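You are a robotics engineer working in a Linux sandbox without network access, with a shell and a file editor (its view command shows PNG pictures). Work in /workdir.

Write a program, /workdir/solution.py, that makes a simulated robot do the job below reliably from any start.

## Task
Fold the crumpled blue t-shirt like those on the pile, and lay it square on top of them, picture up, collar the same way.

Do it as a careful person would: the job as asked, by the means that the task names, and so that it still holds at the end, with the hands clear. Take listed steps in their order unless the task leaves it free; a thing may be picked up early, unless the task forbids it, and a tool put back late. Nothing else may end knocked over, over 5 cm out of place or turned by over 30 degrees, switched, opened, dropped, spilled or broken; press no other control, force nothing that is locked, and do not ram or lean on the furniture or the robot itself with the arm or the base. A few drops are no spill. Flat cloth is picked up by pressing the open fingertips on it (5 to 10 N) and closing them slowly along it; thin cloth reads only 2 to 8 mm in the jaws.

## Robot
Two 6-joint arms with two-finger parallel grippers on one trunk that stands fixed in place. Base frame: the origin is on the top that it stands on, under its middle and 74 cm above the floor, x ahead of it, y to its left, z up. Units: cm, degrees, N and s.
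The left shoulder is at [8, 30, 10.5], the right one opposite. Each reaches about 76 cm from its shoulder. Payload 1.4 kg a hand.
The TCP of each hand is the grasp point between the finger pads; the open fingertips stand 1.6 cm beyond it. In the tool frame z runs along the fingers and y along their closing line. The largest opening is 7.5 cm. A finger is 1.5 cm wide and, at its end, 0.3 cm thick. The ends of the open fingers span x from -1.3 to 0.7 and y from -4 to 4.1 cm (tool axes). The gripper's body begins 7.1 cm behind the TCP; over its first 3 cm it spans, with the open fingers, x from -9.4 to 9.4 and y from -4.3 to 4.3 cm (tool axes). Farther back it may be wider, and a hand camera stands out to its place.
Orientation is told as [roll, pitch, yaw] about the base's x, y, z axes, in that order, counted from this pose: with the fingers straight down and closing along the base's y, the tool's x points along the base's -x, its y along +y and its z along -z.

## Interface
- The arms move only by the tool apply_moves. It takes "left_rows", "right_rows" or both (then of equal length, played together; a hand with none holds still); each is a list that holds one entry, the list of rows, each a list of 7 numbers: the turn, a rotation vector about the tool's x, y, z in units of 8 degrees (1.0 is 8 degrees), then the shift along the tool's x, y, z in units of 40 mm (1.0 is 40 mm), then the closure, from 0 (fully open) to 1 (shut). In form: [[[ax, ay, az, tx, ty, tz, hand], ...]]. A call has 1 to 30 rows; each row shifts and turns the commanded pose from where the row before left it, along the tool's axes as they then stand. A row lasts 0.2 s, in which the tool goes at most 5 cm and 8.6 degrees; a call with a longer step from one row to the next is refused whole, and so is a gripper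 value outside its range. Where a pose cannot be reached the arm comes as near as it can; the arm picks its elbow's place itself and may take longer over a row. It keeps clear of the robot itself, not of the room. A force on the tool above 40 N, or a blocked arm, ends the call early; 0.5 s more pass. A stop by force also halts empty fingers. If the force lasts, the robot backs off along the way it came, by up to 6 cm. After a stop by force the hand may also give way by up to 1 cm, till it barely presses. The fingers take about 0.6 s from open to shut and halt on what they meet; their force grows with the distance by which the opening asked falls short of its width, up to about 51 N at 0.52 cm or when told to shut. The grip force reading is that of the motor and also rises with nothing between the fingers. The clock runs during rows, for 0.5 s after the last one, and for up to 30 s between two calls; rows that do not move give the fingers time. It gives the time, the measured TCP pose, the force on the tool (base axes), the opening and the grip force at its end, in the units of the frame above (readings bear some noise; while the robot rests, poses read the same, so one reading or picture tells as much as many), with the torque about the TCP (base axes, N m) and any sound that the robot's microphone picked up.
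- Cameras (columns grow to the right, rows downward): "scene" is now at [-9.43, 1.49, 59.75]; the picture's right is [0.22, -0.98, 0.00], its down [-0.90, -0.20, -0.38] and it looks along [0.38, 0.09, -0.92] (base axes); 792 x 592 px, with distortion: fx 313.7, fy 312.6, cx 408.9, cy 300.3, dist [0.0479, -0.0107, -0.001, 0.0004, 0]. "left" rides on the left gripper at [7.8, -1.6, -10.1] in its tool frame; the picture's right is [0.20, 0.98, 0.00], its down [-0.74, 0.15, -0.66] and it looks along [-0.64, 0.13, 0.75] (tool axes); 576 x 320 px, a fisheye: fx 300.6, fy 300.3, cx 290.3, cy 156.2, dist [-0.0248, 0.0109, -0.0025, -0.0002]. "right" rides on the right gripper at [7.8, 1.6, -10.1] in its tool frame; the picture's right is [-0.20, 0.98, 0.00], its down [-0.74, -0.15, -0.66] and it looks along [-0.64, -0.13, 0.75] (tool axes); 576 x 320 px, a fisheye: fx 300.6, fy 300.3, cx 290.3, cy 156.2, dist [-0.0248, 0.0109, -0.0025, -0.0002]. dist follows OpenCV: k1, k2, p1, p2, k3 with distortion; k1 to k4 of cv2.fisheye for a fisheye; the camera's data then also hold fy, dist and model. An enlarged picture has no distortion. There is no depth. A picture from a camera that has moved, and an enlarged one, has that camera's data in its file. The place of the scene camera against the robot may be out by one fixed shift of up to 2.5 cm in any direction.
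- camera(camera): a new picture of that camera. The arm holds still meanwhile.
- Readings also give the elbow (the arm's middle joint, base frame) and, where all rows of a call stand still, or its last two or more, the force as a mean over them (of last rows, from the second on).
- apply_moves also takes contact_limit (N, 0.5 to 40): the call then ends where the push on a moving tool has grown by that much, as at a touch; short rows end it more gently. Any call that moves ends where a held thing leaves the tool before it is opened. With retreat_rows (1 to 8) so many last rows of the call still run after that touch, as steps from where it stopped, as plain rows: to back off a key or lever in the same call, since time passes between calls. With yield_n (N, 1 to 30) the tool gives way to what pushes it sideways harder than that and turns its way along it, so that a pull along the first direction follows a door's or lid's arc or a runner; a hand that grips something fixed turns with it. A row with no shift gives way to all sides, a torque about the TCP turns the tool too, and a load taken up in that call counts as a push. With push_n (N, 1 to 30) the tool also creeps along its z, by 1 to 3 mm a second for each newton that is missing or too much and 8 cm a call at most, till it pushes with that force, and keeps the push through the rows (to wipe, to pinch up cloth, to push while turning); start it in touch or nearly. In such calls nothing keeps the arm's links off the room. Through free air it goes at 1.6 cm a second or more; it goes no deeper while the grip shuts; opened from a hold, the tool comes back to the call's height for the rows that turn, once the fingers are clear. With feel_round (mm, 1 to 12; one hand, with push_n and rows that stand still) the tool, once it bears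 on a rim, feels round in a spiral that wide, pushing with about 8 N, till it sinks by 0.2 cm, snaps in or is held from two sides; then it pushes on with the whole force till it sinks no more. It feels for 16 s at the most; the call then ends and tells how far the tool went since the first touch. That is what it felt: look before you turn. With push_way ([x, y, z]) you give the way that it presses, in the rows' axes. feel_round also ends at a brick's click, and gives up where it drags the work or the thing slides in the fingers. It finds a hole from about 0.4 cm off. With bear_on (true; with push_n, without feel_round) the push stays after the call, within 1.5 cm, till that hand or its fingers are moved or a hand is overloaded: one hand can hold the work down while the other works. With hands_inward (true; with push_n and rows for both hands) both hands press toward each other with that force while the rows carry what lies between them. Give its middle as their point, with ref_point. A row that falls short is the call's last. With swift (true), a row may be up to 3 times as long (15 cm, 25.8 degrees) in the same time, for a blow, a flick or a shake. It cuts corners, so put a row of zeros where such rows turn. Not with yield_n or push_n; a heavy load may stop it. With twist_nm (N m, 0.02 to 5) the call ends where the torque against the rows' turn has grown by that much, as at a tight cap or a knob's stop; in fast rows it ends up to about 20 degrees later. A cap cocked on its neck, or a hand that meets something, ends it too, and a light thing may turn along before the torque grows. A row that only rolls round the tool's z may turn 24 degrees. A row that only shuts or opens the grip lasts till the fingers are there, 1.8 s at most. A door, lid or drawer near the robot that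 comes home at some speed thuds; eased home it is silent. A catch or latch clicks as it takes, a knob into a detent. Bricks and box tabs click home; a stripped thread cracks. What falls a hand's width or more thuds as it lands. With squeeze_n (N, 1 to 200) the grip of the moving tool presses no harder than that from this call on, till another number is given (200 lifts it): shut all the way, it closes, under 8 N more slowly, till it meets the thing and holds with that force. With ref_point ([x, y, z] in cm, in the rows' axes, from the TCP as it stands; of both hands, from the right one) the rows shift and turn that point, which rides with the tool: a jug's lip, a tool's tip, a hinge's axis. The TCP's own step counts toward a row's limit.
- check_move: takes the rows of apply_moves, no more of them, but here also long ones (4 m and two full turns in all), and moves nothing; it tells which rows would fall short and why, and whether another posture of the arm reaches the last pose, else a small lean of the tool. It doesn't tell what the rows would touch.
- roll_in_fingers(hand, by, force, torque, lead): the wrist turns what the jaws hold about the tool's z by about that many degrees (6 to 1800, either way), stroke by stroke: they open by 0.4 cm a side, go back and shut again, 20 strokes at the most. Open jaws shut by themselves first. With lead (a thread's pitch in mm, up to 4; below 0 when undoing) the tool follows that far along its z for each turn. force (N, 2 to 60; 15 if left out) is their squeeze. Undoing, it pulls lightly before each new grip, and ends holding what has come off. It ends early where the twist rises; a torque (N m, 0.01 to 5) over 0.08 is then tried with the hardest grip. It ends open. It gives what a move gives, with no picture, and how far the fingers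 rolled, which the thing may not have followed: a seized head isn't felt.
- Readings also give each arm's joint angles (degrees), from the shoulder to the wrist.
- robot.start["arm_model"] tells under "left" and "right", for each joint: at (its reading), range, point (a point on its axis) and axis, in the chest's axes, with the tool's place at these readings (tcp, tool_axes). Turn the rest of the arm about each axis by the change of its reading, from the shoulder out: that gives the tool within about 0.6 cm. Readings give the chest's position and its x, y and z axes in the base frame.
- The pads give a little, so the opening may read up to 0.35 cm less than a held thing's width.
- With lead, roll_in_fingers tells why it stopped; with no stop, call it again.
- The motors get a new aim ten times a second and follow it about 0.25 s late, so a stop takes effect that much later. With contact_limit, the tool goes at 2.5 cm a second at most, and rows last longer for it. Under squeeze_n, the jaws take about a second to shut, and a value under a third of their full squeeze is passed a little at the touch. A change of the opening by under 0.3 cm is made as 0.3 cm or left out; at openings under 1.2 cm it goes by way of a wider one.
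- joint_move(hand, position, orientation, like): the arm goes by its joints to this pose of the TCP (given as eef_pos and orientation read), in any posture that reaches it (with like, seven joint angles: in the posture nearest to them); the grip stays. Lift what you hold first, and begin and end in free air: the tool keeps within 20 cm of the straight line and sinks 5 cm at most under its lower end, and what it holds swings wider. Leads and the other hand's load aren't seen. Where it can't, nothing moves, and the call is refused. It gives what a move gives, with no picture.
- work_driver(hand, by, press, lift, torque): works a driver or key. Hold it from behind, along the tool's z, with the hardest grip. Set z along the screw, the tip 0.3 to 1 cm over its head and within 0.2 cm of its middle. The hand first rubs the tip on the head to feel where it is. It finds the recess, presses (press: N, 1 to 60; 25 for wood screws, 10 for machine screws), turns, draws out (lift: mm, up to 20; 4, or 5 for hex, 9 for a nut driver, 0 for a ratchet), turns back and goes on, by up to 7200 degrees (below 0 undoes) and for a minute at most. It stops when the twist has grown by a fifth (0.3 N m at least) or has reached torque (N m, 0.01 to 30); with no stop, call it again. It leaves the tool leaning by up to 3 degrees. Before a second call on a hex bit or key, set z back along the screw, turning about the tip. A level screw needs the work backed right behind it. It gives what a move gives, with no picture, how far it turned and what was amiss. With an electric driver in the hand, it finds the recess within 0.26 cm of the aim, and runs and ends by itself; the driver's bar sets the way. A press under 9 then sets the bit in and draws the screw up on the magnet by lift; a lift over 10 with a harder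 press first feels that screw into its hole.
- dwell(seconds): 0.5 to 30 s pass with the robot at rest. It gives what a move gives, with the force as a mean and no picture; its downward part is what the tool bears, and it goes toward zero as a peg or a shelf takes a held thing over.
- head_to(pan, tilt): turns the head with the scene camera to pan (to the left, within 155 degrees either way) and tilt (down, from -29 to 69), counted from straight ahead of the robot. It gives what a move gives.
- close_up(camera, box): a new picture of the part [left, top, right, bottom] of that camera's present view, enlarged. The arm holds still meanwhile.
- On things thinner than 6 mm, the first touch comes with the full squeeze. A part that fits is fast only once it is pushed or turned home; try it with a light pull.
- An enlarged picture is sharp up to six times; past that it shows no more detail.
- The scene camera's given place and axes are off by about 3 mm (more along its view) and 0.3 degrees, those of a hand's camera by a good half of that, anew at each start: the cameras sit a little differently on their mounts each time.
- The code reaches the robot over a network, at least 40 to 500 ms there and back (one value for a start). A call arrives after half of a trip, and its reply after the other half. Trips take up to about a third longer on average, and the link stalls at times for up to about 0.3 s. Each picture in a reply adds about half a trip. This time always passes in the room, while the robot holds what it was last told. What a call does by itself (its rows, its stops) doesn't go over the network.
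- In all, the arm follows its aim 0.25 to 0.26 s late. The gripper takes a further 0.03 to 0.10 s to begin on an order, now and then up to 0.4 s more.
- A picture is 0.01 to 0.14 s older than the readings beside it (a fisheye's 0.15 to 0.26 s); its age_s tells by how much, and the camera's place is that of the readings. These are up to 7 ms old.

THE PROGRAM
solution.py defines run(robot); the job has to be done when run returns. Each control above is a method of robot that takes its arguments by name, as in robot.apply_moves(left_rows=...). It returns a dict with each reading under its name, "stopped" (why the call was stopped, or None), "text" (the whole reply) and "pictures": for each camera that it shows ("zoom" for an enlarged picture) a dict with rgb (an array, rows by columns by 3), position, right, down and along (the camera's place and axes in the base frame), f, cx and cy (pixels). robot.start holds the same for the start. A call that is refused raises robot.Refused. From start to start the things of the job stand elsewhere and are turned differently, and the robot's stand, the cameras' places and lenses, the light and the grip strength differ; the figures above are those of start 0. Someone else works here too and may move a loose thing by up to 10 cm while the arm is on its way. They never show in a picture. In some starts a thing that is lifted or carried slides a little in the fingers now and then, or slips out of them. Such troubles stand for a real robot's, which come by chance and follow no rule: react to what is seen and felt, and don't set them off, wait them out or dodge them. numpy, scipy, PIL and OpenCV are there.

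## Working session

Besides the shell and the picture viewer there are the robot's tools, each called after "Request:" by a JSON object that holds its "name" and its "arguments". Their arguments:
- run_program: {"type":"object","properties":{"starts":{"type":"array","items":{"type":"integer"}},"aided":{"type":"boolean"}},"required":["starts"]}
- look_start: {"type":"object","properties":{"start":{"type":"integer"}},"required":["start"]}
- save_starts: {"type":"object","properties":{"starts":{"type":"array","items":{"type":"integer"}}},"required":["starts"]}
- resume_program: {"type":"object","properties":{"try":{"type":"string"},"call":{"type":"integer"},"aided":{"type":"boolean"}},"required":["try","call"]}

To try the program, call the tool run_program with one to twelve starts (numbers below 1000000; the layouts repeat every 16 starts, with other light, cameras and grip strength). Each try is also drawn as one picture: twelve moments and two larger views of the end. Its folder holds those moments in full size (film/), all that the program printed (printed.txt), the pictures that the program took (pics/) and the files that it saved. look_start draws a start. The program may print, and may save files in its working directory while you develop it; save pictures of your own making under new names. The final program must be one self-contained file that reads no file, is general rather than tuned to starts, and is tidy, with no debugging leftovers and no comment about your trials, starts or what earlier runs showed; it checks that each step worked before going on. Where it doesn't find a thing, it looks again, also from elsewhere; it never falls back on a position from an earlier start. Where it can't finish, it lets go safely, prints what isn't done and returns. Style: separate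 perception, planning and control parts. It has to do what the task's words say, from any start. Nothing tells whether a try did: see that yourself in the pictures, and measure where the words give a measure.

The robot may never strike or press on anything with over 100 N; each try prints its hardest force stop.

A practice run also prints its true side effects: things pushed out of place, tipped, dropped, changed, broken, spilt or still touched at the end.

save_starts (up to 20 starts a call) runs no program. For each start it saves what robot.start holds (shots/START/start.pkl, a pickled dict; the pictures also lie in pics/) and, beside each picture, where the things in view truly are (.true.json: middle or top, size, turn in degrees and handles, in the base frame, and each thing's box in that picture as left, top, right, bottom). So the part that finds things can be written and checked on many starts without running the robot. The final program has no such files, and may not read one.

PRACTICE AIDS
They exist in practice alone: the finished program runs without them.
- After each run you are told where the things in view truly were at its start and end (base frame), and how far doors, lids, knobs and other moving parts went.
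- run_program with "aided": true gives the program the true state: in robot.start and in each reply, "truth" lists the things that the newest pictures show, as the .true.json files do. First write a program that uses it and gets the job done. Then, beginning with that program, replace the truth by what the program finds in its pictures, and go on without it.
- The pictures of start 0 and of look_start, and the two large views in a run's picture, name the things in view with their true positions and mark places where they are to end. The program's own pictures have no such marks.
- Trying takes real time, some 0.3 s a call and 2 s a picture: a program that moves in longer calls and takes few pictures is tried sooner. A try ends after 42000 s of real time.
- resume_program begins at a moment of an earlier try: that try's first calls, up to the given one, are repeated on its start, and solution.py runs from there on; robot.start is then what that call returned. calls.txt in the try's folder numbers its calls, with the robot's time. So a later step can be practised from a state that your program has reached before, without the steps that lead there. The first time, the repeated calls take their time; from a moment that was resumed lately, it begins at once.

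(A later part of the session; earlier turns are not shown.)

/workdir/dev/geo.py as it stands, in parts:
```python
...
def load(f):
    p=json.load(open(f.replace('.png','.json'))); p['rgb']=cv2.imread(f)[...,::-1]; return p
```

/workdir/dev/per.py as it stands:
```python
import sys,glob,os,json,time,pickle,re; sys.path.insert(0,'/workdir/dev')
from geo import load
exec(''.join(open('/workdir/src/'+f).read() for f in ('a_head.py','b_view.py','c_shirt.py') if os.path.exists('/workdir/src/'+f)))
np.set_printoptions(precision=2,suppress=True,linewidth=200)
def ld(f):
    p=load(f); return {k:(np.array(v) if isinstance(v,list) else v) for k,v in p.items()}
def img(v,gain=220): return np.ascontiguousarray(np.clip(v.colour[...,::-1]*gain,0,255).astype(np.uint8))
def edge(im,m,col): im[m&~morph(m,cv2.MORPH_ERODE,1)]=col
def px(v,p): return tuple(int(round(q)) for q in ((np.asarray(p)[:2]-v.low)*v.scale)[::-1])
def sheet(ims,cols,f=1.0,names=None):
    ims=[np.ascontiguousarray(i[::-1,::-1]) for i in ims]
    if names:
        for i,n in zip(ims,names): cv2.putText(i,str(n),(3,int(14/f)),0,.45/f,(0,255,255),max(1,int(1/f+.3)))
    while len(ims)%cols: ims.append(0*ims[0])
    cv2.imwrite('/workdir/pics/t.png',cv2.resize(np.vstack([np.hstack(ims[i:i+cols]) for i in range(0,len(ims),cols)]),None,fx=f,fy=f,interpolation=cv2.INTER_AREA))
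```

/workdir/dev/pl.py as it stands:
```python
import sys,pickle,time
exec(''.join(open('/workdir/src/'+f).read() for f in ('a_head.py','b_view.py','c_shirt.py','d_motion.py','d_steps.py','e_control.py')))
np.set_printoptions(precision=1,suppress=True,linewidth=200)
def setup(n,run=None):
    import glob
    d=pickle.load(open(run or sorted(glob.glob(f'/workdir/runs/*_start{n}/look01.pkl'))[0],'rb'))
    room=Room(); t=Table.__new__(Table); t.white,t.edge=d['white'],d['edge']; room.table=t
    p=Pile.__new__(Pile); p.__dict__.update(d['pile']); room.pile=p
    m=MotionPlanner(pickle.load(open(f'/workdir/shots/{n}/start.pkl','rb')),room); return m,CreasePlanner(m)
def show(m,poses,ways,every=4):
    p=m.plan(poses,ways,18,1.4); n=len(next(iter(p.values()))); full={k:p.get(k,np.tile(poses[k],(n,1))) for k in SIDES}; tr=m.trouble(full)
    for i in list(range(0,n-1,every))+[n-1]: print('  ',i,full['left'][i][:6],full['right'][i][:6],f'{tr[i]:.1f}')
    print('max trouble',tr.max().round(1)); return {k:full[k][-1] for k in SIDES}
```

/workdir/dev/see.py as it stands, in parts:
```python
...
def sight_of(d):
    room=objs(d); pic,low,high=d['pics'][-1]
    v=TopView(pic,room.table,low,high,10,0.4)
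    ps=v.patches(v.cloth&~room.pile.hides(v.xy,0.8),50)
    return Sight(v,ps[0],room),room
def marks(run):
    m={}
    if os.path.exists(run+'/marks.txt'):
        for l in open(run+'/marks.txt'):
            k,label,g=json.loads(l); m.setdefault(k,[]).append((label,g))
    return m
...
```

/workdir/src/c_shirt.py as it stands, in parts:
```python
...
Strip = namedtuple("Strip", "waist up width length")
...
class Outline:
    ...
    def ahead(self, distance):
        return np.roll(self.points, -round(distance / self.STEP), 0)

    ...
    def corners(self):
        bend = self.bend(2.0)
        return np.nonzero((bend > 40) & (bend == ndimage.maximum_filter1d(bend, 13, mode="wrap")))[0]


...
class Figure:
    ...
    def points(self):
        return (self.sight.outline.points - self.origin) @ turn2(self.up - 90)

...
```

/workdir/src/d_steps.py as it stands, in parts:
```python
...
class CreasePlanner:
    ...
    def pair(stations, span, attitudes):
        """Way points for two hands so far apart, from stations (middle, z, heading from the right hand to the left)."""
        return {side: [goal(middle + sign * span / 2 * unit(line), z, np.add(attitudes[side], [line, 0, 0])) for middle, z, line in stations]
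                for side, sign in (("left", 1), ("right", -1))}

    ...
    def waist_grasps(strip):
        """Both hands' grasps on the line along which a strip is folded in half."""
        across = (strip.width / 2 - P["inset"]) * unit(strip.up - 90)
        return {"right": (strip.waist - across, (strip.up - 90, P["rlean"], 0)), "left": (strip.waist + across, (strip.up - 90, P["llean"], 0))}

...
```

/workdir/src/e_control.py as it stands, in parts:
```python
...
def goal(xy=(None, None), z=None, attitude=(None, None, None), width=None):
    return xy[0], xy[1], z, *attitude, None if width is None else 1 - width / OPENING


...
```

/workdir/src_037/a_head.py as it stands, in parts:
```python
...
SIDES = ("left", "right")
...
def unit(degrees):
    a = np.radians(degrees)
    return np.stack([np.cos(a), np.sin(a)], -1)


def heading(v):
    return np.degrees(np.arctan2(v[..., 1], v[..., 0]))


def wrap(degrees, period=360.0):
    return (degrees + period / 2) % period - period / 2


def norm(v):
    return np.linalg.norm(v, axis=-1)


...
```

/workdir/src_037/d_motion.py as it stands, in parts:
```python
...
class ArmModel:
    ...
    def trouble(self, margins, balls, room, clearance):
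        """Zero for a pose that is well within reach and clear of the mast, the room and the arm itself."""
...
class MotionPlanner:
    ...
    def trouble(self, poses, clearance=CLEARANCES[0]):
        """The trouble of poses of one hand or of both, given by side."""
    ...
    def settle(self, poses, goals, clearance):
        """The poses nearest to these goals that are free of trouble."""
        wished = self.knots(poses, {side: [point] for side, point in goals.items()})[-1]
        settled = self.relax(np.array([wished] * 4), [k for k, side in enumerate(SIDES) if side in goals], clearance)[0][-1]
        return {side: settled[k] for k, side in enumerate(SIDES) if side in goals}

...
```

View /workdir/pics/t.png

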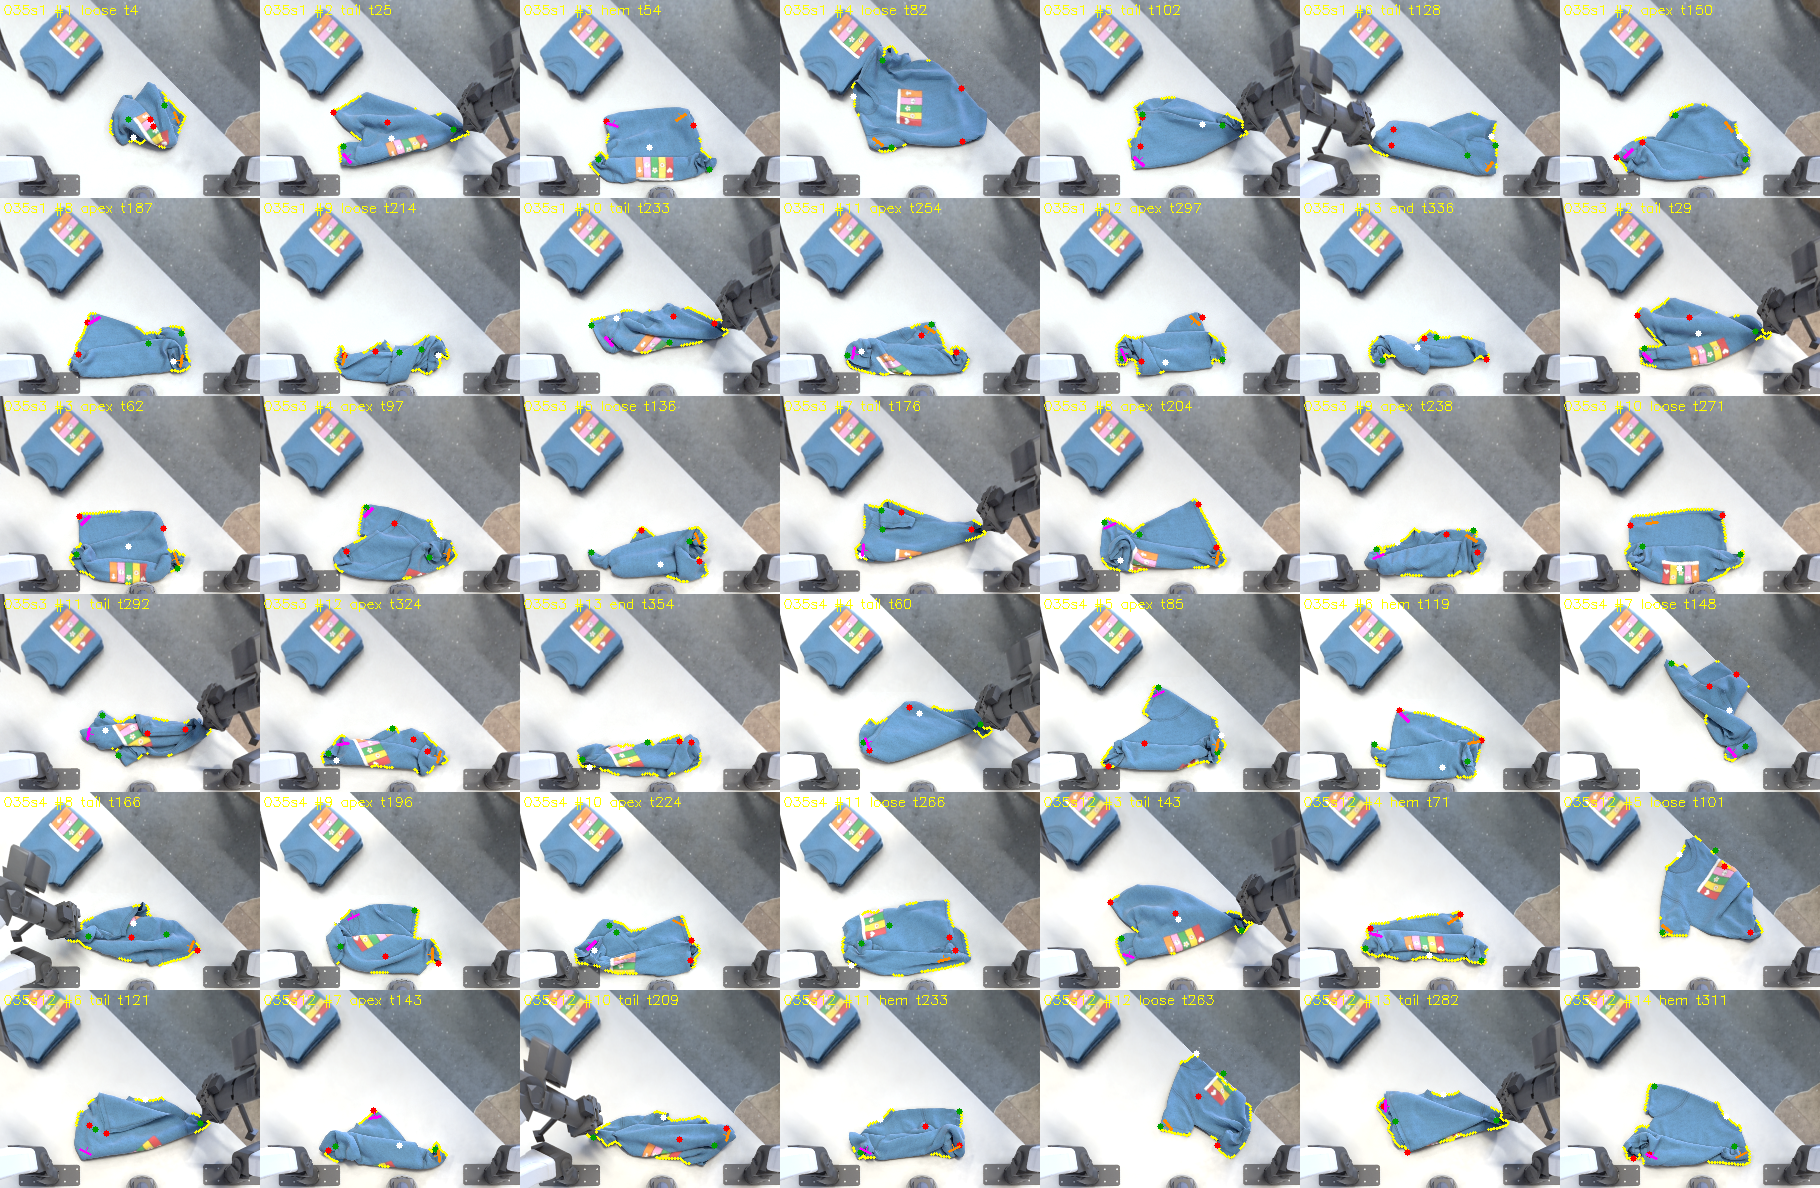

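```bash
cd /workdir; cat > /tmp/hm.py <<'E'
import sys; sys.argv=sys.argv[:1]
exec(open('/workdir/dev/see.py').read().split("if __name__")[0])
rows=[]
for run in sorted(glob.glob('/workdir/runs/03[05]_*')+glob.glob('/workdir/runs/026_*'),key=lambda r:[int(x) for x in re.findall(r'\d+',r)]):
    ms=marks(run)
    for f in sorted(glob.glob(run+'/look*.pkl')):
        k=int(f[-6:-4]); lab=[l for l,_ in ms.get(k,[])]
        if not lab or lab[0] in('tail','tuck','strip','done'): continue
        d=pickle.load(open(f,'rb'))
        try: s,room=sight_of(d)
        except Exception as e: continue
        o=s.outline; H=np.array(d['truth']['own_corners'])[:2,:2]
        nxt=[l for l,_ in ms.get(k+1,[])]
        for first,last in itertools.permutations(o.corners(),2):
            st=(first+np.arange((last-first)%len(o.points)+1))%len(o.points); ends=o.points[[first,last]]
            chord,inward=norm(ends[1]-ends[0]),heading(ends[1]-ends[0])+90
            if not(24<chord<35.5 and len(st)*o.STEP<1.13*chord and abs(wrap(inward-180))<50): continue
            fl=wrap(heading(np.array([o.ahead(-3.5)[first],o.ahead(3.5)[last]])-ends)-inward)
            if np.abs(fl).max()>50: continue
            err=min(norm(ends-H).max(),norm(ends-H[::-1]).max())
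            ev=np.minimum(o.stitch[st]/0.035,1); n=len(st)
            print(f"{run.split('/')[-1][:3]}s{run.split('start')[-1]:2}#{k:<2} {lab[0]:5}>{(nxt or ['-'])[0]:5} err{err:5.1f} chord{chord:5.1f} arc{n*o.STEP/chord:5.2f} in{wrap(inward-180):4.0f} fl{fl[0]:4.0f}{fl[1]:4.0f} bow{np.abs((o.points[st]-ends[0])@unit(inward)).max():4.1f} ev{ev.mean():5.2f} q",np.array([p.mean() for p in np.array_split(ev,4)]),'x',ends[:,0].round(),'print',None if s.print.up is None else round(wrap(s.print.up-inward)),round(s.area))
E
python3 /tmp/hm.py
```

```text
026s0 #3  hem  >hem   err 25.0 chord 33.7 arc 1.08 in -22 fl   1  16 bow 4.5 ev 0.60 q [0.66 0.64 0.46 0.62] x [15. 28.] print None 570
026s0 #5  loose>tail  err 10.8 chord 31.2 arc 1.02 in -44 fl  42  26 bow 0.4 ev 0.26 q [0.36 0.26 0.15 0.26] x [28. 49.] print 35 793
026s0 #7  end  >-     err  0.8 chord 30.4 arc 1.02 in   7 fl   7  -0 bow 0.3 ev 0.99 q [1.   1.   1.   0.98] x [27. 23.] print None 528
026s1 #3  hem  >sides err  1.1 chord 31.3 arc 1.02 in   0 fl  -5   3 bow 1.5 ev 1.00 q [1. 1. 1. 1.] x [24. 24.] print 2 612
026s2 #3  hem  >sides err  3.8 chord 27.7 arc 1.02 in   5 fl  24  -3 bow 0.9 ev 0.99 q [0.97 1.   1.   1.  ] x [28. 25.] print -6 620
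026s2 #4  sides>strip err 22.5 chord 34.7 arc 1.05 in -43 fl  37 -43 bow 1.6 ev 0.49 q [0.46 0.38 0.56 0.58] x [27. 51.] print -53 1062
026s3 #3  hem  >loose err  0.4 chord 31.2 arc 1.03 in  -4 fl  -1  -2 bow 2.3 ev 1.00 q [1. 1. 1. 1.] x [22. 24.] print 4 566
026s3 #6  end  >-     err 23.8 chord 33.8 arc 1.07 in -19 fl  32  13 bow 2.0 ev 0.59 q [0.78 0.68 0.14 0.78] x [15. 26.] print None 422
026s4 #3  hem  >hem   err 22.0 chord 32.9 arc 1.08 in -20 fl   0  15 bow 3.9 ev 0.81 q [1.   0.76 0.9  0.58] x [16. 28.] print None 559
026s4 #4  hem  >hem   err 32.8 chord 32.8 arc 1.11 in -25 fl   8  22 bow 6.3 ev 0.59 q [0.72 0.39 0.67 0.57] x [32. 45.] print None 847
026s4 #5  hem  >loose err 33.2 chord 33.0 arc 1.11 in -24 fl   7  19 bow 6.8 ev 0.47 q [0.7  0.23 0.38 0.59] x [31. 45.] print None 847
026s4 #6  loose>tail  err 33.6 chord 33.6 arc 1.11 in -24 fl   5  23 bow 6.8 ev 0.50 q [0.6  0.29 0.47 0.65] x [31. 45.] print None 848
026s4 #8  end  >-     err 23.1 chord 29.8 arc 1.08 in  18 fl -15 -37 bow 3.7 ev 0.48 q [0.42 0.45 0.24 0.83] x [25. 15.] print None 586
026s5 #3  hem  >sides err  4.8 chord 32.3 arc 1.11 in  -3 fl   4  -5 bow 4.1 ev 0.91 q [0.64 1.   1.   1.  ] x [22. 23.] print 8 566
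026s5 #3  hem  >sides err  0.9 chord 30.0 arc 1.02 in   5 fl   6 -12 bow 0.4 ev 1.00 q [1. 1. 1. 1.] x [26. 23.] print 0 566
026s6 #3  hem  >sides err  1.1 chord 30.2 arc 1.02 in  -2 fl  -1 -14 bow 1.0 ev 1.00 q [1. 1. 1. 1.] x [25. 26.] print 5 551
026s7 #3  hem  >sides err  1.4 chord 30.6 arc 1.03 in  -2 fl  -4  -1 bow 1.8 ev 0.47 q [0.5  0.51 0.34 0.55] x [25. 26.] print 0 536
026s8 #3  hem  >loose err 23.8 chord 32.7 arc 1.09 in -16 fl  21  14 bow 3.4 ev 0.50 q [0.25 0.54 0.51 0.72] x [20. 29.] print None 608
026s8 #6  end  >-     err 27.8 chord 34.8 arc 1.13 in  18 fl  -7  14 bow 3.0 ev 0.54 q [0.29 0.38 0.74 0.77] x [25. 15.] print None 570
026s9 #4  hem  >sides err  2.5 chord 30.1 arc 1.04 in  -5 fl -21  -8 bow 2.5 ev 0.70 q [0.73 1.   0.62 0.44] x [23. 26.] print None 591
026s10#3  hem  >sides err  0.3 chord 30.7 arc 1.03 in   1 fl -20   2 bow 1.7 ev 0.54 q [0.99 0.22 0.46 0.49] x [25. 24.] print -1 600
030s0 #3  apex >apex  err  0.8 chord 30.1 arc 1.07 in   4 fl  -7  -5 bow 3.4 ev 0.27 q [0.44 0.24 0.14 0.26] x [28. 26.] print -6 725
030s0 #4  apex >-     err 17.6 chord 30.5 arc 1.07 in  11 fl  -1 -33 bow 3.1 ev 0.65 q [0.6  0.55 0.45 1.  ] x [28. 22.] print -20 569
030s1 #3  apex >apex  err  1.4 chord 29.3 arc 1.07 in  -3 fl -16   2 bow 3.3 ev 0.86 q [0.44 1.   1.   1.  ] x [25. 26.] print -1 617
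030s1 #4  apex >hem   err 23.9 chord 33.0 arc 1.08 in  20 fl -17 -36 bow 4.6 ev 0.63 q [0.32 0.57 0.7  0.94] x [29. 18.] print -38 621
030s1 #5  hem  >sides err  0.8 chord 30.2 arc 1.02 in   8 fl   1  -4 bow 0.4 ev 0.90 q [0.61 1.   1.   1.  ] x [29. 25.] print None 565
030s2 #3  apex >loose err 21.2 chord 30.7 arc 1.08 in  -9 fl  32   4 bow 3.4 ev 0.68 q [0.99 0.67 0.47 0.6 ] x [25. 30.] print None 663
030s2 #4  loose>tail  err 20.2 chord 29.8 arc 1.08 in  -8 fl  41   4 bow 3.3 ev 0.66 q [1.   0.5  0.49 0.64] x [26. 30.] print None 672
030s2 #6  apex >apex  err 24.2 chord 32.5 arc 1.06 in -17 fl  34  13 bow 3.9 ev 0.71 q [1.   0.55 0.69 0.59] x [19. 29.] print None 555
030s2 #9  end  >-     err 21.3 chord 32.2 arc 1.12 in -17 fl  23   6 bow 3.4 ev 0.60 q [0.49 0.84 0.81 0.26] x [17. 27.] print None 381
030s3 #3  hem  >sides err  0.8 chord 30.2 arc 1.03 in   0 fl -15   3 bow 1.8 ev 0.65 q [0.71 0.33 0.55 1.  ] x [26. 26.] print 0 593
030s4 #3  hem  >sides err  0.7 chord 30.4 arc 1.02 in   3 fl  10  -9 bow 0.7 ev 1.00 q [1. 1. 1. 1.] x [27. 26.] print -4 568
030s5 #3  apex >apex  err 28.6 chord 27.3 arc 1.11 in -31 fl  17 -26 bow 3.6 ev 0.37 q [0.65 0.06 0.24 0.53] x [17. 31.] print 56 674
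030s5 #3  apex >apex  err 11.5 chord 24.3 arc 1.11 in  40 fl  18  -9 bow 3.4 ev 0.97 q [0.89 1.   1.   0.99] x [31. 16.] print -15 674
030s5 #4  apex >apex  err 34.2 chord 29.9 arc 1.11 in -40 fl  43  23 bow 4.3 ev 0.83 q [0.99 0.98 0.75 0.6 ] x [21. 40.] print None 793
030s5 #5  apex >apex  err  0.9 chord 27.7 arc 1.06 in  -8 fl  26   6 bow 2.5 ev 0.86 q [0.94 0.67 1.   0.83] x [22. 27.] print None 585
030s8 #3  apex >apex  err 18.7 chord 31.1 arc 1.09 in -12 fl  33  13 bow 4.1 ev 0.63 q [1.   0.5  0.47 0.57] x [22. 29.] print None 696
030s8 #4  apex >apex  err  0.7 chord 30.7 arc 1.03 in -11 fl   5  -1 bow 1.6 ev 0.51 q [0.82 0.08 0.29 0.84] x [23. 29.] print None 626
030s9 #3  apex >hem   err 20.8 chord 31.8 arc 1.08 in -21 fl  30  14 bow 4.2 ev 0.72 q [1.   0.68 0.53 0.66] x [23. 35.] print None 729
030s9 #4  hem  >sides err  0.7 chord 31.2 arc 1.02 in  -7 fl   7   6 bow 0.3 ev 0.90 q [0.6 1.  1.  1. ] x [30. 33.] print None 732
030s9 #5  sides>strip err 22.7 chord 35.4 arc 1.07 in -37 fl  32 -47 bow 3.6 ev 0.50 q [0.65 0.49 0.56 0.28] x [30. 51.] print -53 1191
030s10#3  apex >apex  err  2.3 chord 27.5 arc 1.08 in  17 fl  21  11 bow 2.0 ev 0.88 q [1.   0.97 1.   0.52] x [28. 19.] print -13 507
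030s10#5  hem  >sides err  0.7 chord 31.7 arc 1.02 in  -6 fl -12   1 bow 0.9 ev 1.00 q [1. 1. 1. 1.] x [27. 30.] print None 645
030s11#4  hem  >sides err  0.9 chord 28.5 arc 1.04 in -19 fl   7 -13 bow 1.4 ev 0.98 q [1.   1.   1.   0.92] x [19. 28.] print None 536
030s12#4  hem  >sides err  0.3 chord 30.6 arc 1.02 in  10 fl   7  -6 bow 0.9 ev 0.77 q [0.92 0.17 0.99 1.  ] x [28. 22.] print -8 519
030s12#5  sides>strip err 22.6 chord 34.7 arc 1.07 in -41 fl  35 -26 bow 2.6 ev 0.50 q [0.6  0.42 0.5  0.49] x [30. 53.] print -52 1081
030s14#3  apex >hem   err 23.9 chord 31.0 arc 1.08 in -24 fl  26  13 bow 4.0 ev 0.64 q [1.   0.45 0.54 0.58] x [22. 34.] print None 654
030s14#4  hem  >sides err  2.8 chord 29.8 arc 1.02 in  -6 fl   1  -3 bow 0.7 ev 0.82 q [0.28 1.   1.   1.  ] x [26. 29.] print None 573
035s0 #3  hem  >tuck  err  1.1 chord 29.9 arc 1.05 in  -2 fl   5  -7 bow 2.1 ev 0.57 q [0.66 0.25 0.37 1.  ] x [26. 27.] print 0 687
035s0 #3  hem  >tuck  err  3.2 chord 27.5 arc 1.02 in   2 fl  45 -11 bow 0.5 ev 0.61 q [0.84 0.13 0.47 1.  ] x [28. 27.] print -4 687
035s1 #3  hem  >loose err  5.4 chord 27.2 arc 1.03 in   6 fl  27   6 bow 1.5 ev 0.23 q [0.3  0.21 0.13 0.27] x [30. 27.] print -6 714
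035s1 #4  loose>tail  err 20.7 chord 31.6 arc 1.09 in -37 fl  36 -47 bow 3.1 ev 0.37 q [0.49 0.4  0.33 0.25] x [29. 48.] print -57 994
035s1 #8  apex >loose err 30.8 chord 30.2 arc 1.08 in  -9 fl  25 -11 bow 3.7 ev 0.72 q [0.73 1.   0.54 0.62] x [24. 29.] print None 578
035s1 #11 apex >apex  err 25.5 chord 30.7 arc 1.09 in  20 fl   5   4 bow 3.5 ev 0.38 q [0.48 0.55 0.2  0.28] x [26. 15.] print -55 462
035s2 #3  hem  >tuck  err  1.0 chord 30.4 arc 1.03 in   2 fl -16   6 bow 1.9 ev 0.29 q [0.03 0.   0.53 0.6 ] x [29. 28.] print -2 679
035s3 #3  apex >apex  err  0.8 chord 27.7 arc 1.10 in  -8 fl   4   5 bow 4.1 ev 0.50 q [0.02 0.11 0.9  1.  ] x [24. 27.] print 8 653
035s3 #4  apex >loose err 22.5 chord 34.1 arc 1.12 in -28 fl -16  18 bow 6.1 ev 0.65 q [0.81 0.87 0.44 0.49] x [14. 30.] print 60 636
035s3 #4  apex >loose err 18.8 chord 30.2 arc 1.08 in -22 fl  41  11 bow 3.6 ev 0.61 q [0.82 0.64 0.49 0.48] x [19. 30.] print 54 636
035s3 #8  apex >apex  err 29.9 chord 29.4 arc 1.12 in  12 fl  16 -32 bow 6.0 ev 0.72 q [0.45 0.52 0.89 1.  ] x [32. 26.] print -140 622
035s3 #9  apex >loose err 20.1 chord 29.8 arc 1.09 in   9 fl  25 -38 bow 4.1 ev 0.79 q [0.84 0.46 0.87 1.  ] x [22. 17.] print None 450
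035s3 #10 loose>tail  err  2.4 chord 29.9 arc 1.03 in   4 fl  -6 -15 bow 1.7 ev 0.94 q [0.77 1.   1.   0.97] x [28. 26.] print 176 706
035s3 #12 apex >end   err 30.1 chord 25.4 arc 1.12 in  21 fl  43   7 bow 3.7 ev 0.60 q [0.73 0.39 0.65 0.63] x [23. 13.] print -69 382
035s4 #5  apex >hem   err 29.5 chord 29.8 arc 1.09 in -39 fl   1  18 bow 4.8 ev 0.57 q [0.81 0.6  0.42 0.45] x [17. 36.] print None 633
035s4 #6  hem  >loose err  0.9 chord 28.8 arc 1.02 in -19 fl   1  -4 bow 1.5 ev 0.89 q [1.   0.92 0.87 0.75] x [19. 29.] print None 574
035s4 #9  apex >apex  err 19.5 chord 26.6 arc 1.08 in   8 fl -15 -35 bow 3.7 ev 0.50 q [0.54 0.23 0.31 0.95] x [28. 24.] print -168 611
035s4 #11 loose>loose err 34.5 chord 34.9 arc 1.07 in  14 fl -12  -8 bow 3.1 ev 0.62 q [0.58 0.7  0.67 0.55] x [31. 22.] print -87 765
035s4 #12 loose>tail  err 34.5 chord 34.9 arc 1.07 in  14 fl -12  -8 bow 3.1 ev 0.62 q [0.58 0.7  0.66 0.53] x [31. 22.] print -87 765
035s5 #3  apex >hem   err 20.9 chord 31.2 arc 1.07 in -16 fl  33  10 bow 3.5 ev 0.60 q [1.   0.4  0.42 0.56] x [24. 33.] print None 700
035s5 #4  hem  >tuck  err  0.4 chord 31.2 arc 1.02 in  -5 fl  -3   9 bow 0.9 ev 0.99 q [1.   1.   1.   0.96] x [29. 31.] print None 690
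035s5 #11 apex >apex  err 25.8 chord 30.0 arc 1.13 in  23 fl  -2   5 bow 3.8 ev 0.66 q [0.79 0.54 0.52 0.81] x [27. 15.] print -65 502
035s5 #12 apex >loose err  9.0 chord 28.1 arc 1.12 in  24 fl  14 -17 bow 2.4 ev 0.42 q [0.18 0.25 0.48 0.8 ] x [30. 18.] print None 441
035s5 #16 end  >-     err 30.5 chord 30.1 arc 1.05 in -15 fl  40  -4 bow 2.2 ev 0.48 q [0.72 0.49 0.28 0.43] x [20. 28.] print None 435
035s7 #3  apex >hem   err 20.1 chord 30.9 arc 1.08 in -17 fl  24  14 bow 3.9 ev 0.59 q [1.   0.58 0.41 0.37] x [23. 32.] print None 708
035s7 #4  hem  >tuck  err  1.4 chord 30.5 arc 1.02 in -11 fl   2  -1 bow 0.4 ev 1.00 q [1. 1. 1. 1.] x [26. 32.] print None 679
035s8 #3  apex >hem   err 19.6 chord 29.4 arc 1.10 in -16 fl  46   5 bow 2.9 ev 0.69 q [0.97 0.51 0.52 0.74] x [23. 31.] print None 671
035s8 #4  hem  >tuck  err  0.5 chord 30.2 arc 1.03 in -13 fl   9  -1 bow 0.6 ev 1.00 q [1. 1. 1. 1.] x [21. 28.] print None 569
035s9 #3  apex >hem   err 21.5 chord 32.0 arc 1.09 in -19 fl  33  14 bow 4.4 ev 0.68 q [1.   0.6  0.51 0.59] x [23. 34.] print None 709
035s9 #4  hem  >tuck  err  0.7 chord 30.9 arc 1.02 in  -5 fl   8   0 bow 0.3 ev 1.00 q [1. 1. 1. 1.] x [30. 33.] print None 793
035s11#3  apex >hem   err 24.6 chord 32.1 arc 1.08 in -30 fl  22  19 bow 4.8 ev 0.65 q [0.87 0.65 0.45 0.64] x [20. 36.] print None 817
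035s11#4  hem  >tuck  err  1.0 chord 29.8 arc 1.01 in -12 fl   7  -5 bow 0.4 ev 1.00 q [1. 1. 1. 1.] x [25. 31.] print None 605
035s12#4  hem  >loose err  1.7 chord 28.5 arc 1.02 in   7 fl   3 -36 bow 0.5 ev 0.84 q [0.57 1.   0.88 0.91] x [27. 23.] print -11 463
035s12#4  hem  >loose err  1.0 chord 30.4 arc 1.04 in  11 fl  -1 -17 bow 1.6 ev 0.85 q [0.59 1.   0.81 1.  ] x [27. 21.] print -14 463
035s12#5  loose>tail  err 13.5 chord 25.5 arc 1.05 in -43 fl  38 -23 bow 1.4 ev 0.63 q [0.67 0.52 0.75 0.59] x [34. 51.] print -79 733
035s12#5  loose>tail  err 15.1 chord 27.1 arc 1.11 in -37 fl  32  19 bow 2.8 ev 0.61 q [0.64 0.63 0.57 0.62] x [34. 50.] print -85 733
035s12#12 loose>tail  err 16.6 chord 24.4 arc 1.07 in -43 fl  45 -13 bow 1.3 ev 0.70 q [0.36 0.84 0.91 0.68] x [28. 45.] print -92 564
035s12#14 hem  >end   err 30.6 chord 32.1 arc 1.07 in -25 fl  38   9 bow 3.9 ev 0.66 q [1.   0.64 0.42 0.58] x [22. 35.] print None 723
035s12#15 end  >-     err 11.9 chord 26.2 arc 1.05 in -46 fl  17 -42 bow 1.7 ev 0.60 q [0.19 0.83 0.61 0.77] x [30. 48.] print -8 521
035s12#15 end  >-     err 15.5 chord 30.8 arc 1.10 in -39 fl  11   8 bow 3.0 ev 0.61 q [0.2  0.88 0.72 0.65] x [30. 49.] print -14 521
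035s15#3  apex >apex  err  3.4 chord 26.3 arc 1.03 in  -5 fl   1 -33 bow 1.7 ev 0.41 q [0.84 0.   0.18 0.61] x [26. 29.] print 4 688
035s15#4  apex >hem   err 22.9 chord 33.2 arc 1.11 in -23 fl   7  23 bow 5.2 ev 0.63 q [0.93 0.54 0.63 0.43] x [16. 29.] print None 607
035s15#5  hem  >tuck  err  1.5 chord 29.6 arc 1.02 in -14 fl   3 -24 bow 0.7 ev 0.74 q [1.   1.   0.6  0.35] x [22. 29.] print None 572
035s15#13 hem  >end   err  0.7 chord 28.9 arc 1.03 in  -1 fl   2  -7 bow 1.6 ev 0.88 q [0.76 1.   0.94 0.83] x [27. 28.] print -6 623
```

```bash
cd /workdir; cat /tmp/sh.py; cat /tmp/sp.py; grep -h -B1 -A1 "hang_out>move" runs/035_start5/log.txt | head -20 | cut -c1-220
```

```text
exec(open('/workdir/dev/pl.py').read())
m,c=setup(5); eye=np.array([-9.4,1.5,59.75])
ims=[]
for (x,half,al,ar) in [(14,15.5,(-25,10,0),(25,10,0)),(13,17,(0,0,0),(0,0,0)),(13,17,(20,0,0),(-20,0,0)),(13,17,(-25,-15,0),(25,-15,0)),(13,17,(0,0,-15),(0,0,15)),(13,17,(-10,15,-15),(10,15,15))]:
    goals={'left':goal((x,2+half),2.5,al,0),'right':goal((x,2-half),2.5,ar,0)}
    poses={k:np.array(goals[k],float) for k in SIDES}; t0=m.trouble(poses); poses=m.settle(poses,goals,1.4); print(t0,poses,m.trouble(poses))
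    im=np.full((60*6,90*6,3),255,np.uint8); px=lambda p:(int((45-p[1])*6),int((60-p[0])*6))
    for k in SIDES:
        b=m.models[k].solve(poses[k])[1]
        for p,r in zip(b,ArmModel.RADII):
            f=eye[2]/(eye[2]-p[2]); q=eye[:2]+(p[:2]-eye[:2])*f; cv2.circle(im,px(q),int(r*f*6*1.05),(90,90,90),-1)
        hull=cv2.convexHull(np.array([px(eye[:2]+(p[:2]-eye[:2])*eye[2]/(eye[2]-p[2])) for p in b[:10]])); cv2.fillPoly(im,[hull],(90,90,90))
    cv2.rectangle(im,px((30,18)),px((12,-14)),(255,100,0),2); ims.append(im)
cv2.imwrite('/workdir/pics/t.png',np.vstack([np.hstack(ims[:3]),np.hstack(ims[3:])]))
exec(open('/workdir/dev/pl.py').read())
import re,json
exec(re.search(r'^P = dict.*$',open('/workdir/dev/devtools.py').read(),re.M).group(0))
for n in (0,2,5,7,15,11,8,9):
    m,c=setup(n,f'/workdir/runs/035_start{n}/look01.pkl')
    T=[json.loads(l) for l in open(f'/workdir/runs/035_start{n}/marks.txt')]; T=[t for t in T if t[1]=='tuck']
    g={k:np.array(v[:2]) for k,v in T[0][2].items()}; span=norm(g['left']-g['right']); e,up=c.strip_place(span,17.4)
    s=f"{n} span {span:.1f} near {e-span/2*unit(up)} {e+span/2*unit(up)} up {up}"
    if len(T)>1:
        g={k:np.array(v[:2]) for k,v in T[1][2].items()}; A=turn2(up-90)
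        s+=f" | far {g['right']} {g['left']} rel {(g['right']-e)@A} {(g['left']-e)@A} margin {m.room.table.margin(g['right']):.1f} pile {m.room.pile.distance(g['left']):.1f}"
    print(s, m.room.pile.centre, m.room.pile.size)
      H[[31.3,3.7,0.4],[19.9,23.9,0.5]] S[[20.7,17.1,0.1],[22.6,-17.7,0.1]] N[25.2,3.1,0.2] open 0.34 top 4.2
[hang_out>move] t=36.3 w=570 | l [37.4 25.  40.8] e[-0.1 -0.2 -0.2] a[-22  54  11] F-2.6 w0.25 | r [ 37.4 -15.9  40.9] e[-0.1  0.3 -0.1] a[25 55 -1] F-1.2 w0.23 
      H[[41.6,8.1,24.6],[36.9,26.1,39.3]] S[[39.4,15.9,10.0],[36.3,-17.6,36.5]] N[38.7,-8.3,17.6] open 0.17 top 43.3
--
      H[[43.8,7.8,26.6],[37.0,27.1,39.2]] S[[39.0,15.7,10.4],[36.6,-18.4,36.3]] N[38.4,-8.5,17.8] open 0.19 top 43.2
[hang_out>move] t=42.4 w=675 | l [14.1 20.1  2.7] e[0.1 0.1 0.2] a[-23   8   0] F1.1 w0.25 | r [ 13.9 -10.6   2.9] e[-0.1  0.4  0.4] a[25 10  0] F-0.2 w0.23 
      H[[21.2,7.7,1.6],[13.1,21.8,2.0]] S[[32.4,15.6,0.1],[13.8,-14.6,3.3]] N[26.5,-8.4,0.2] open 0.48 top 4.2
--
      H[[21.3,7.6,1.6],[12.7,21.9,1.8]] S[[31.9,15.9,0.0],[14.9,-15.8,0.5]] N[26.6,-8.4,0.2] open 0.47 top 4.0
[hang_out>move] t=59.4 w=956 | l [37.4 21.  40.8] e[-0.1 -0.4 -0.2] a[-24  55   7] F2.5 w0.28 | r [ 37.3 -12.4  40.7] e[-0.2 -0.  -0.3] a[25 55  6] F-1.1 w0.47 
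      H[[38.1,-13.5,11.2],[35.8,17.0,6.9]] S[[37.8,20.5,41.1],[37.3,-12.7,39.4]] N[43.8,3.1,29.0] open 0.21 top 43.0
--
      H[[36.9,-12.6,11.9],[36.7,17.7,9.1]] S[[38.2,24.8,41.0],[37.5,-16.4,39.5]] N[41.0,3.1,32.7] open 0.17 top 43.0
[hang_out>move] t=67.4 w=1099 | l [14.1 20.   2.7] e[0.1 0.  0.2] a[-22   8   0] F0.9 w0.28 | r [ 13.8 -10.8   2.9] e[-0.2  0.2  0.4] a[25 10  0] F0.5 w0.45 
      H[[28.4,-12.9,0.7],[30.8,18.6,0.2]] S[[15.2,20.1,2.4],[14.4,-12.0,2.3]] N[13.7,3.5,0.5] open 0.47 top 5.2
--
      H[[24.5,-22.1,1.0],[23.6,-1.6,0.1]] S[[20.0,22.5,0.1],[22.6,-11.4,0.1]] N[14.6,8.0,0.2] open 0.33 top 5.8
[hang_out>move] t=221.9 w=4092 | l [37.4 22.5 40.9] e[-0.1 -0.2 -0.1] a[-23  55   8] F-3.5 w0.47 | r [ 37.3 -13.5  41. ] e[-0.2  0.2 -0. ] a[25 55  3] F-4.9 w0.17 
      H[[37.7,-13.8,31.8],[42.6,0.5,21.7]] S[[38.5,24.4,39.0],[36.2,-0.2,11.4]] N[36.5,20.7,26.3] open 0.18 top 44.8
--
```

```bash
cd /workdir; cat > /tmp/w.py <<'E'
exec(open('/workdir/dev/pl.py').read())
import re
exec(re.search(r'^P = dict.*$',open('/workdir/dev/devtools.py').read(),re.M).group(0))
m,c=setup(0,'/workdir/runs/035_start0/look01.pkl')
def st(g):
    poses={k:np.array(g[k],float) for k in SIDES}; t0=m.trouble(poses); p=m.settle(poses,g,1.4); return f"{t0:5.1f}>{m.trouble(p):4.1f} L{(p['left']-poses['left'])[3:6].round()} R{(p['right']-poses['right'])[3:6].round()}"
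print('waist')
for up in (90,100):
  for x in (12,13.5,15,17):
    for y in (-1,3):
        s=Strip(np.array([x+8.3,y]),up,16.6,43); g=c.waist_grasps(s)
        print(up,x,y,st({k:goal(xy,0,a,7) for k,(xy,a) in g.items()}))
print('tuck1 end')
for up in (90,95,100):
  for x in (11,12.5,14,16):
    w=c.pair([(np.array([x,1.]),1.2,up)],38,c.TUCK_ATTITUDES[True]); print(up,x,st({k:w[k][0][:6]+(1,) for k in SIDES}))
E
python3 /tmp/w.py; python3 /tmp/sp.py
```

```text
waist
90 12 -1  80.6> 0.0 L[ 1. -7.  0.] R[-15. -24.  -0.]
90 12 3  18.5> 0.0 L[0. 0. 0.] R[-14.  -4.  -0.]
90 13.5 -1  52.9> 0.0 L[ 0. -5.  0.] R[-12. -22.  -0.]
90 13.5 3  12.0> 0.0 L[0. 0. 0.] R[-12.  -4.  -0.]
90 15 -1  30.7> 0.0 L[ 0. -4.  0.] R[ -9. -19.  -0.]
90 15 3   7.1> 0.0 L[0. 0. 0.] R[-9. -4. -0.]
90 17 -1  11.7> 0.0 L[-0. -2. -0.] R[ -4. -15.  -0.]
90 17 3   2.0> 0.0 L[0. 0. 0.] R[-5. -3. -0.]
100 12 -1  44.0> 0.0 L[-1. -9. -0.] R[ 12. -25.   1.]
100 12 3  74.9> 0.0 L[ 1. -7. -0.] R[-12. -25.  -0.]
100 13.5 -1  33.6> 0.0 L[-1. -7. -0.] R[22. -3.  0.]
100 13.5 3  50.0> 0.0 L[ 0. -6.  0.] R[-10. -23.  -0.]
100 15 -1  22.2> 0.0 L[ 0. -7. -0.] R[  6. -20.   0.]
100 15 3  29.4> 0.0 L[ 0. -4.  0.] R[ -7. -20.  -0.]
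100 17 -1   8.9> 0.0 L[-0. -5. -0.] R[  2. -15.   0.]
100 17 3  11.6> 0.0 L[-1. -3. -0.] R[ -3. -16.   0.]
tuck1 end
90 11  33.7> 0.3 L[-25. -17.  -8.] R[ -7. -11.  -0.]
90 12.5  25.7> 0.1 L[-19. -14.  -5.] R[ -8. -14.  -0.]
90 14  19.6> 0.0 L[-12.  -9.  -2.] R[ -8. -15.  -0.]
90 16  12.7> 0.0 L[0. 0. 0.] R[ -7. -16.  -0.]
95 11  66.9> 0.4 L[-36. -18. -10.] R[-10. -16.  -0.]
95 12.5  51.8> 0.3 L[-30. -16.  -8.] R[ -9. -18.  -0.]
95 14  33.0> 0.1 L[-24. -14.  -6.] R[ -6. -20.   0.]
95 16  12.6> 0.0 L[-14.  -6.  -2.] R[ -5. -17.   0.]
100 11  62.3> 0.0 L[ 26. -21.   1.] R[-14. -17.  -0.]
100 12.5  59.1> 0.0 L[ 19. -34.   1.] R[21. 17.  1.]
100 14  43.9> 0.0 L[ 21. -34.   1.] R[13. 19.  0.]
100 16  20.6> 0.1 L[-26. -10.  -4.] R[  2. -11.   0.]
0 span 37.6 near [ 13.  -17.6] [13. 20.] up 90 | far [ 28.8 -17.6] [27.5 20.3] rel [ 15.8 -18.8] [14.5 19.1] margin 2.2 pile 2.5 [43.  21.4] [18.2 22.6]
2 span 38.2 near [ 13.  -17.6] [13.  20.6] up 90 | far [ 30.7 -17.2] [28.4 20.4] rel [ 17.7 -18.7] [15.4 18.9] margin 1.4 pile 2.0 [43.  21.6] [18.1 22.6]
5 span 38.1 near [ 15.1 -14.6] [17.1 23.5] up 87 | far [ 31.6 -15.2] [32.9 22.8] rel [ 16.5 -18.8] [15.8 19.3] margin 2.2 pile 1.7 [46.3 25.1] [18.1 22.5]
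7 span 38.0 near [ 15.1 -14.6] [17.1 23.3] up 87 [46.2 25.1] [18.2 22.4]
15 span 38.3 near [ 15.6 -14.1] [17.6 24.2] up 87 | far [ 31.1 -14.1] [32.5 24.1] rel [ 15.5 -18.3] [14.8 19.8] margin 3.5 pile 1.4 [46.5 25.1] [18.1 22.5]
11 span 37.9 near [ 16.  -19.1] [16.  18.8] up 90 | far [ 29.8 -19. ] [31.2 18.1] rel [ 13.8 -18.9] [15.2 18.3] margin 4.4 pile 6.4 [46.7 25. ] [18.3 22.6]
8 span 37.9 near [ 16.6 -12.6] [18.6 25.2] up 87 | far [ 32.5 -13.1] [33.5 24. ] rel [ 15.9 -18.6] [14.9 18.5] margin 3.1 pile 10.9 [53.5 32.4] [18.1 22.6]
9 span 38.5 near [ 17.1 -11.6] [19.1 26.9] up 87 | far [ 34.7 -12.4] [35.3 25.9] rel [ 17.6 -19.2] [16.1 19.1] margin 1.8 pile 7.8 [53.8 32.4] [18.7 22.7]
```

```bash
cd /workdir; cp -r src src_038; sed -i 's/^for (x,half,al,ar) in .*/for (x,half,al,ar) in [(14,15.5,(-25,10,0),(25,10,0)),(13.5,17.5,(-5,8,-15),(5,8,15)),(13.5,15,(-5,8,-15),(5,8,15)),(13.5,17.5,(-25,10,-15),(25,10,15)),(13.5,17.5,(-25,20,-25),(25,20,25)),(13.5,19,(-5,8,-15),(5,8,15))]:/' /tmp/sh.py; python3 /tmp/sh.py; grep -A14 "== 5 tuck" runs/035_start2/log.txt | cut -c1-200
```

```text
0.0 {'left': array([ 14. ,  17.5,   2.5, -25. ,  10. ,   0. ,   1. ]), 'right': array([ 14. , -13.5,   2.5,  25. ,  10. ,   0. ,   1. ])} 0.0
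0.09456669943981748 {'left': array([ 13.5,  19.5,   2.5,  -5.9,   6.7, -15. ,   1. ]), 'right': array([ 13.5, -15.5,   2.5,   5. ,   8. ,  15. ,   1. ])} 1.3883655237068133e-06
0.0 {'left': array([ 13.5,  17. ,   2.5,  -5. ,   8. , -15. ,   1. ]), 'right': array([ 13.5, -13. ,   2.5,   5. ,   8. ,  15. ,   1. ])} 0.0
8.868007139287569 {'left': array([ 13.5,  19.5,   2.5, -10.3,  11.2, -14.3,   1. ]), 'right': array([ 13.5, -15.5,   2.5,  25. ,  10. ,  15. ,   1. ])} 0.0028561721998464373
43.397102670930614 {'left': array([ 13.5,  19.5,   2.5,   1.6,   0.9, -21.4,   1. ]), 'right': array([ 13.5, -15.5,   2.5,  19.9,  16.5,  24.8,   1. ])} 0.0745876416395077
1.5552749646273119 {'left': array([ 13.5,  21. ,   2.5,   1.7,  -2.9, -14. ,   1. ]), 'right': array([ 13.5, -17. ,   2.5,   5. ,   8. ,  15. ,   1. ])} 0.005554461313504346
== 5 tuck {'right': (array([ 30.7, -17.2]), array([108.5,   0. ,   0. ])), 'left': (array([28.4, 20.4]), array([-86.5,   0. ,   0. ]))} t 109.6
[press_and_close>move] t=114.4 w=1803 | l [28.2 20.3  3.3] e[-0.2 -0.   0.7] a[-87   0   0] F2.5 w4.03 | r [ 30.6 -17.2   2.9] e[-0.1 -0.1  0.4] a[108   0   0] F0.9 w4.03 
      H[[20.5,-19.7,0.2],[34.7,-18.8,-2.8]] S[[39.2,11.0,2.4],[27.2,13.5,0.1]] N[20.2,22.3,0.2] open 0.67 top 5.2
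[pinch>press_and_close] t=117.0 w=1858 | l [29.6 20.4  1.2] e[1. 0. 2.] a[-87   0   0] F14.1 w0.0 | r [ 31.2 -17.3   0.2] e[ 0.4 -0.2  1. ] a[108   0   0] F6.5 w0.3 
      H[[20.9,-19.9,0.2],[33.7,-19.1,-2.8]] S[[38.7,10.9,1.7],[27.2,13.4,0.1]] N[20.3,22.1,0.2] open 0.65 top 4.7
[press_and_close>move] t=118.7 w=1894 | l [28.2 20.8  1.7] e[-0.2  0.4 -0.4] a[-87   0   0] F1.4 w4.79 | r [ 31.2 -17.3   0.2] e[ 0.4 -0.2  1. ] a[108   0   0] F7.0 w0.3 
      H[[20.9,-19.9,0.2],[33.7,-19.1,-2.8]] S[[38.9,10.9,1.7],[27.2,13.4,0.1]] N[20.3,22.1,0.2] open 0.66 top 4.6
[pinch>press_and_close] t=121.3 w=1948 | l [30.7 20.8  1. ] e[2.2 0.7 2.3] a[-87   0   0] F14.9 w0.0 | r [ 31.2 -17.3   0.2] e[ 0.4 -0.2  1. ] a[108   0   0] F6.5 w0.3 
      H[[20.9,-19.9,0.2],[33.7,-19.1,-2.8]] S[[38.9,10.9,1.6],[27.2,13.4,0.1]] N[20.3,22.1,0.2] open 0.66 top 4.5
[press_and_close>move] t=122.9 w=1981 | l [28.6 21.   1.4] e[ 0.2  0.6 -0.1] a[-87   0   0] F0.7 w5.61 | r [ 31.2 -17.3   0.2] e[ 0.4 -0.2  1. ] a[108   0   0] F6.9 w0.3 
      H[[20.9,-19.9,0.2],[33.7,-19.1,-2.8]] S[[38.8,10.9,1.4],[27.2,13.4,0.1]] N[20.3,22.1,0.2] open 0.66 top 4.2
[pinch>press_and_close] t=125.5 w=2033 | l [31.4 20.9  0.9] e[3.1 0.9 2.7] a[-87   0   0] F16.8 w0.0 | r [ 31.2 -17.3   0.2] e[ 0.4 -0.2  1. ] a[108   0   0] F6.5 w0.3 
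      H[[20.9,-19.9,0.2],[33.7,-19.1,-2.7]] S[[38.8,10.9,1.3],[27.2,13.4,0.1]] N[20.3,22.1,0.2] open 0.66 top 4.0
SETBACK the fingers caught no cloth
[let_go>release] t=131.5 w=2158 | l [29.8 20.9  0.8] e[1.5 0.9 2.3] a[-87   0   0] F17.4 w3.5 | r [ 31.6 -17.2   0.2] e[ 0.8 -0.1  0.7] a[108   0   0] F5.3 w3.46 
```

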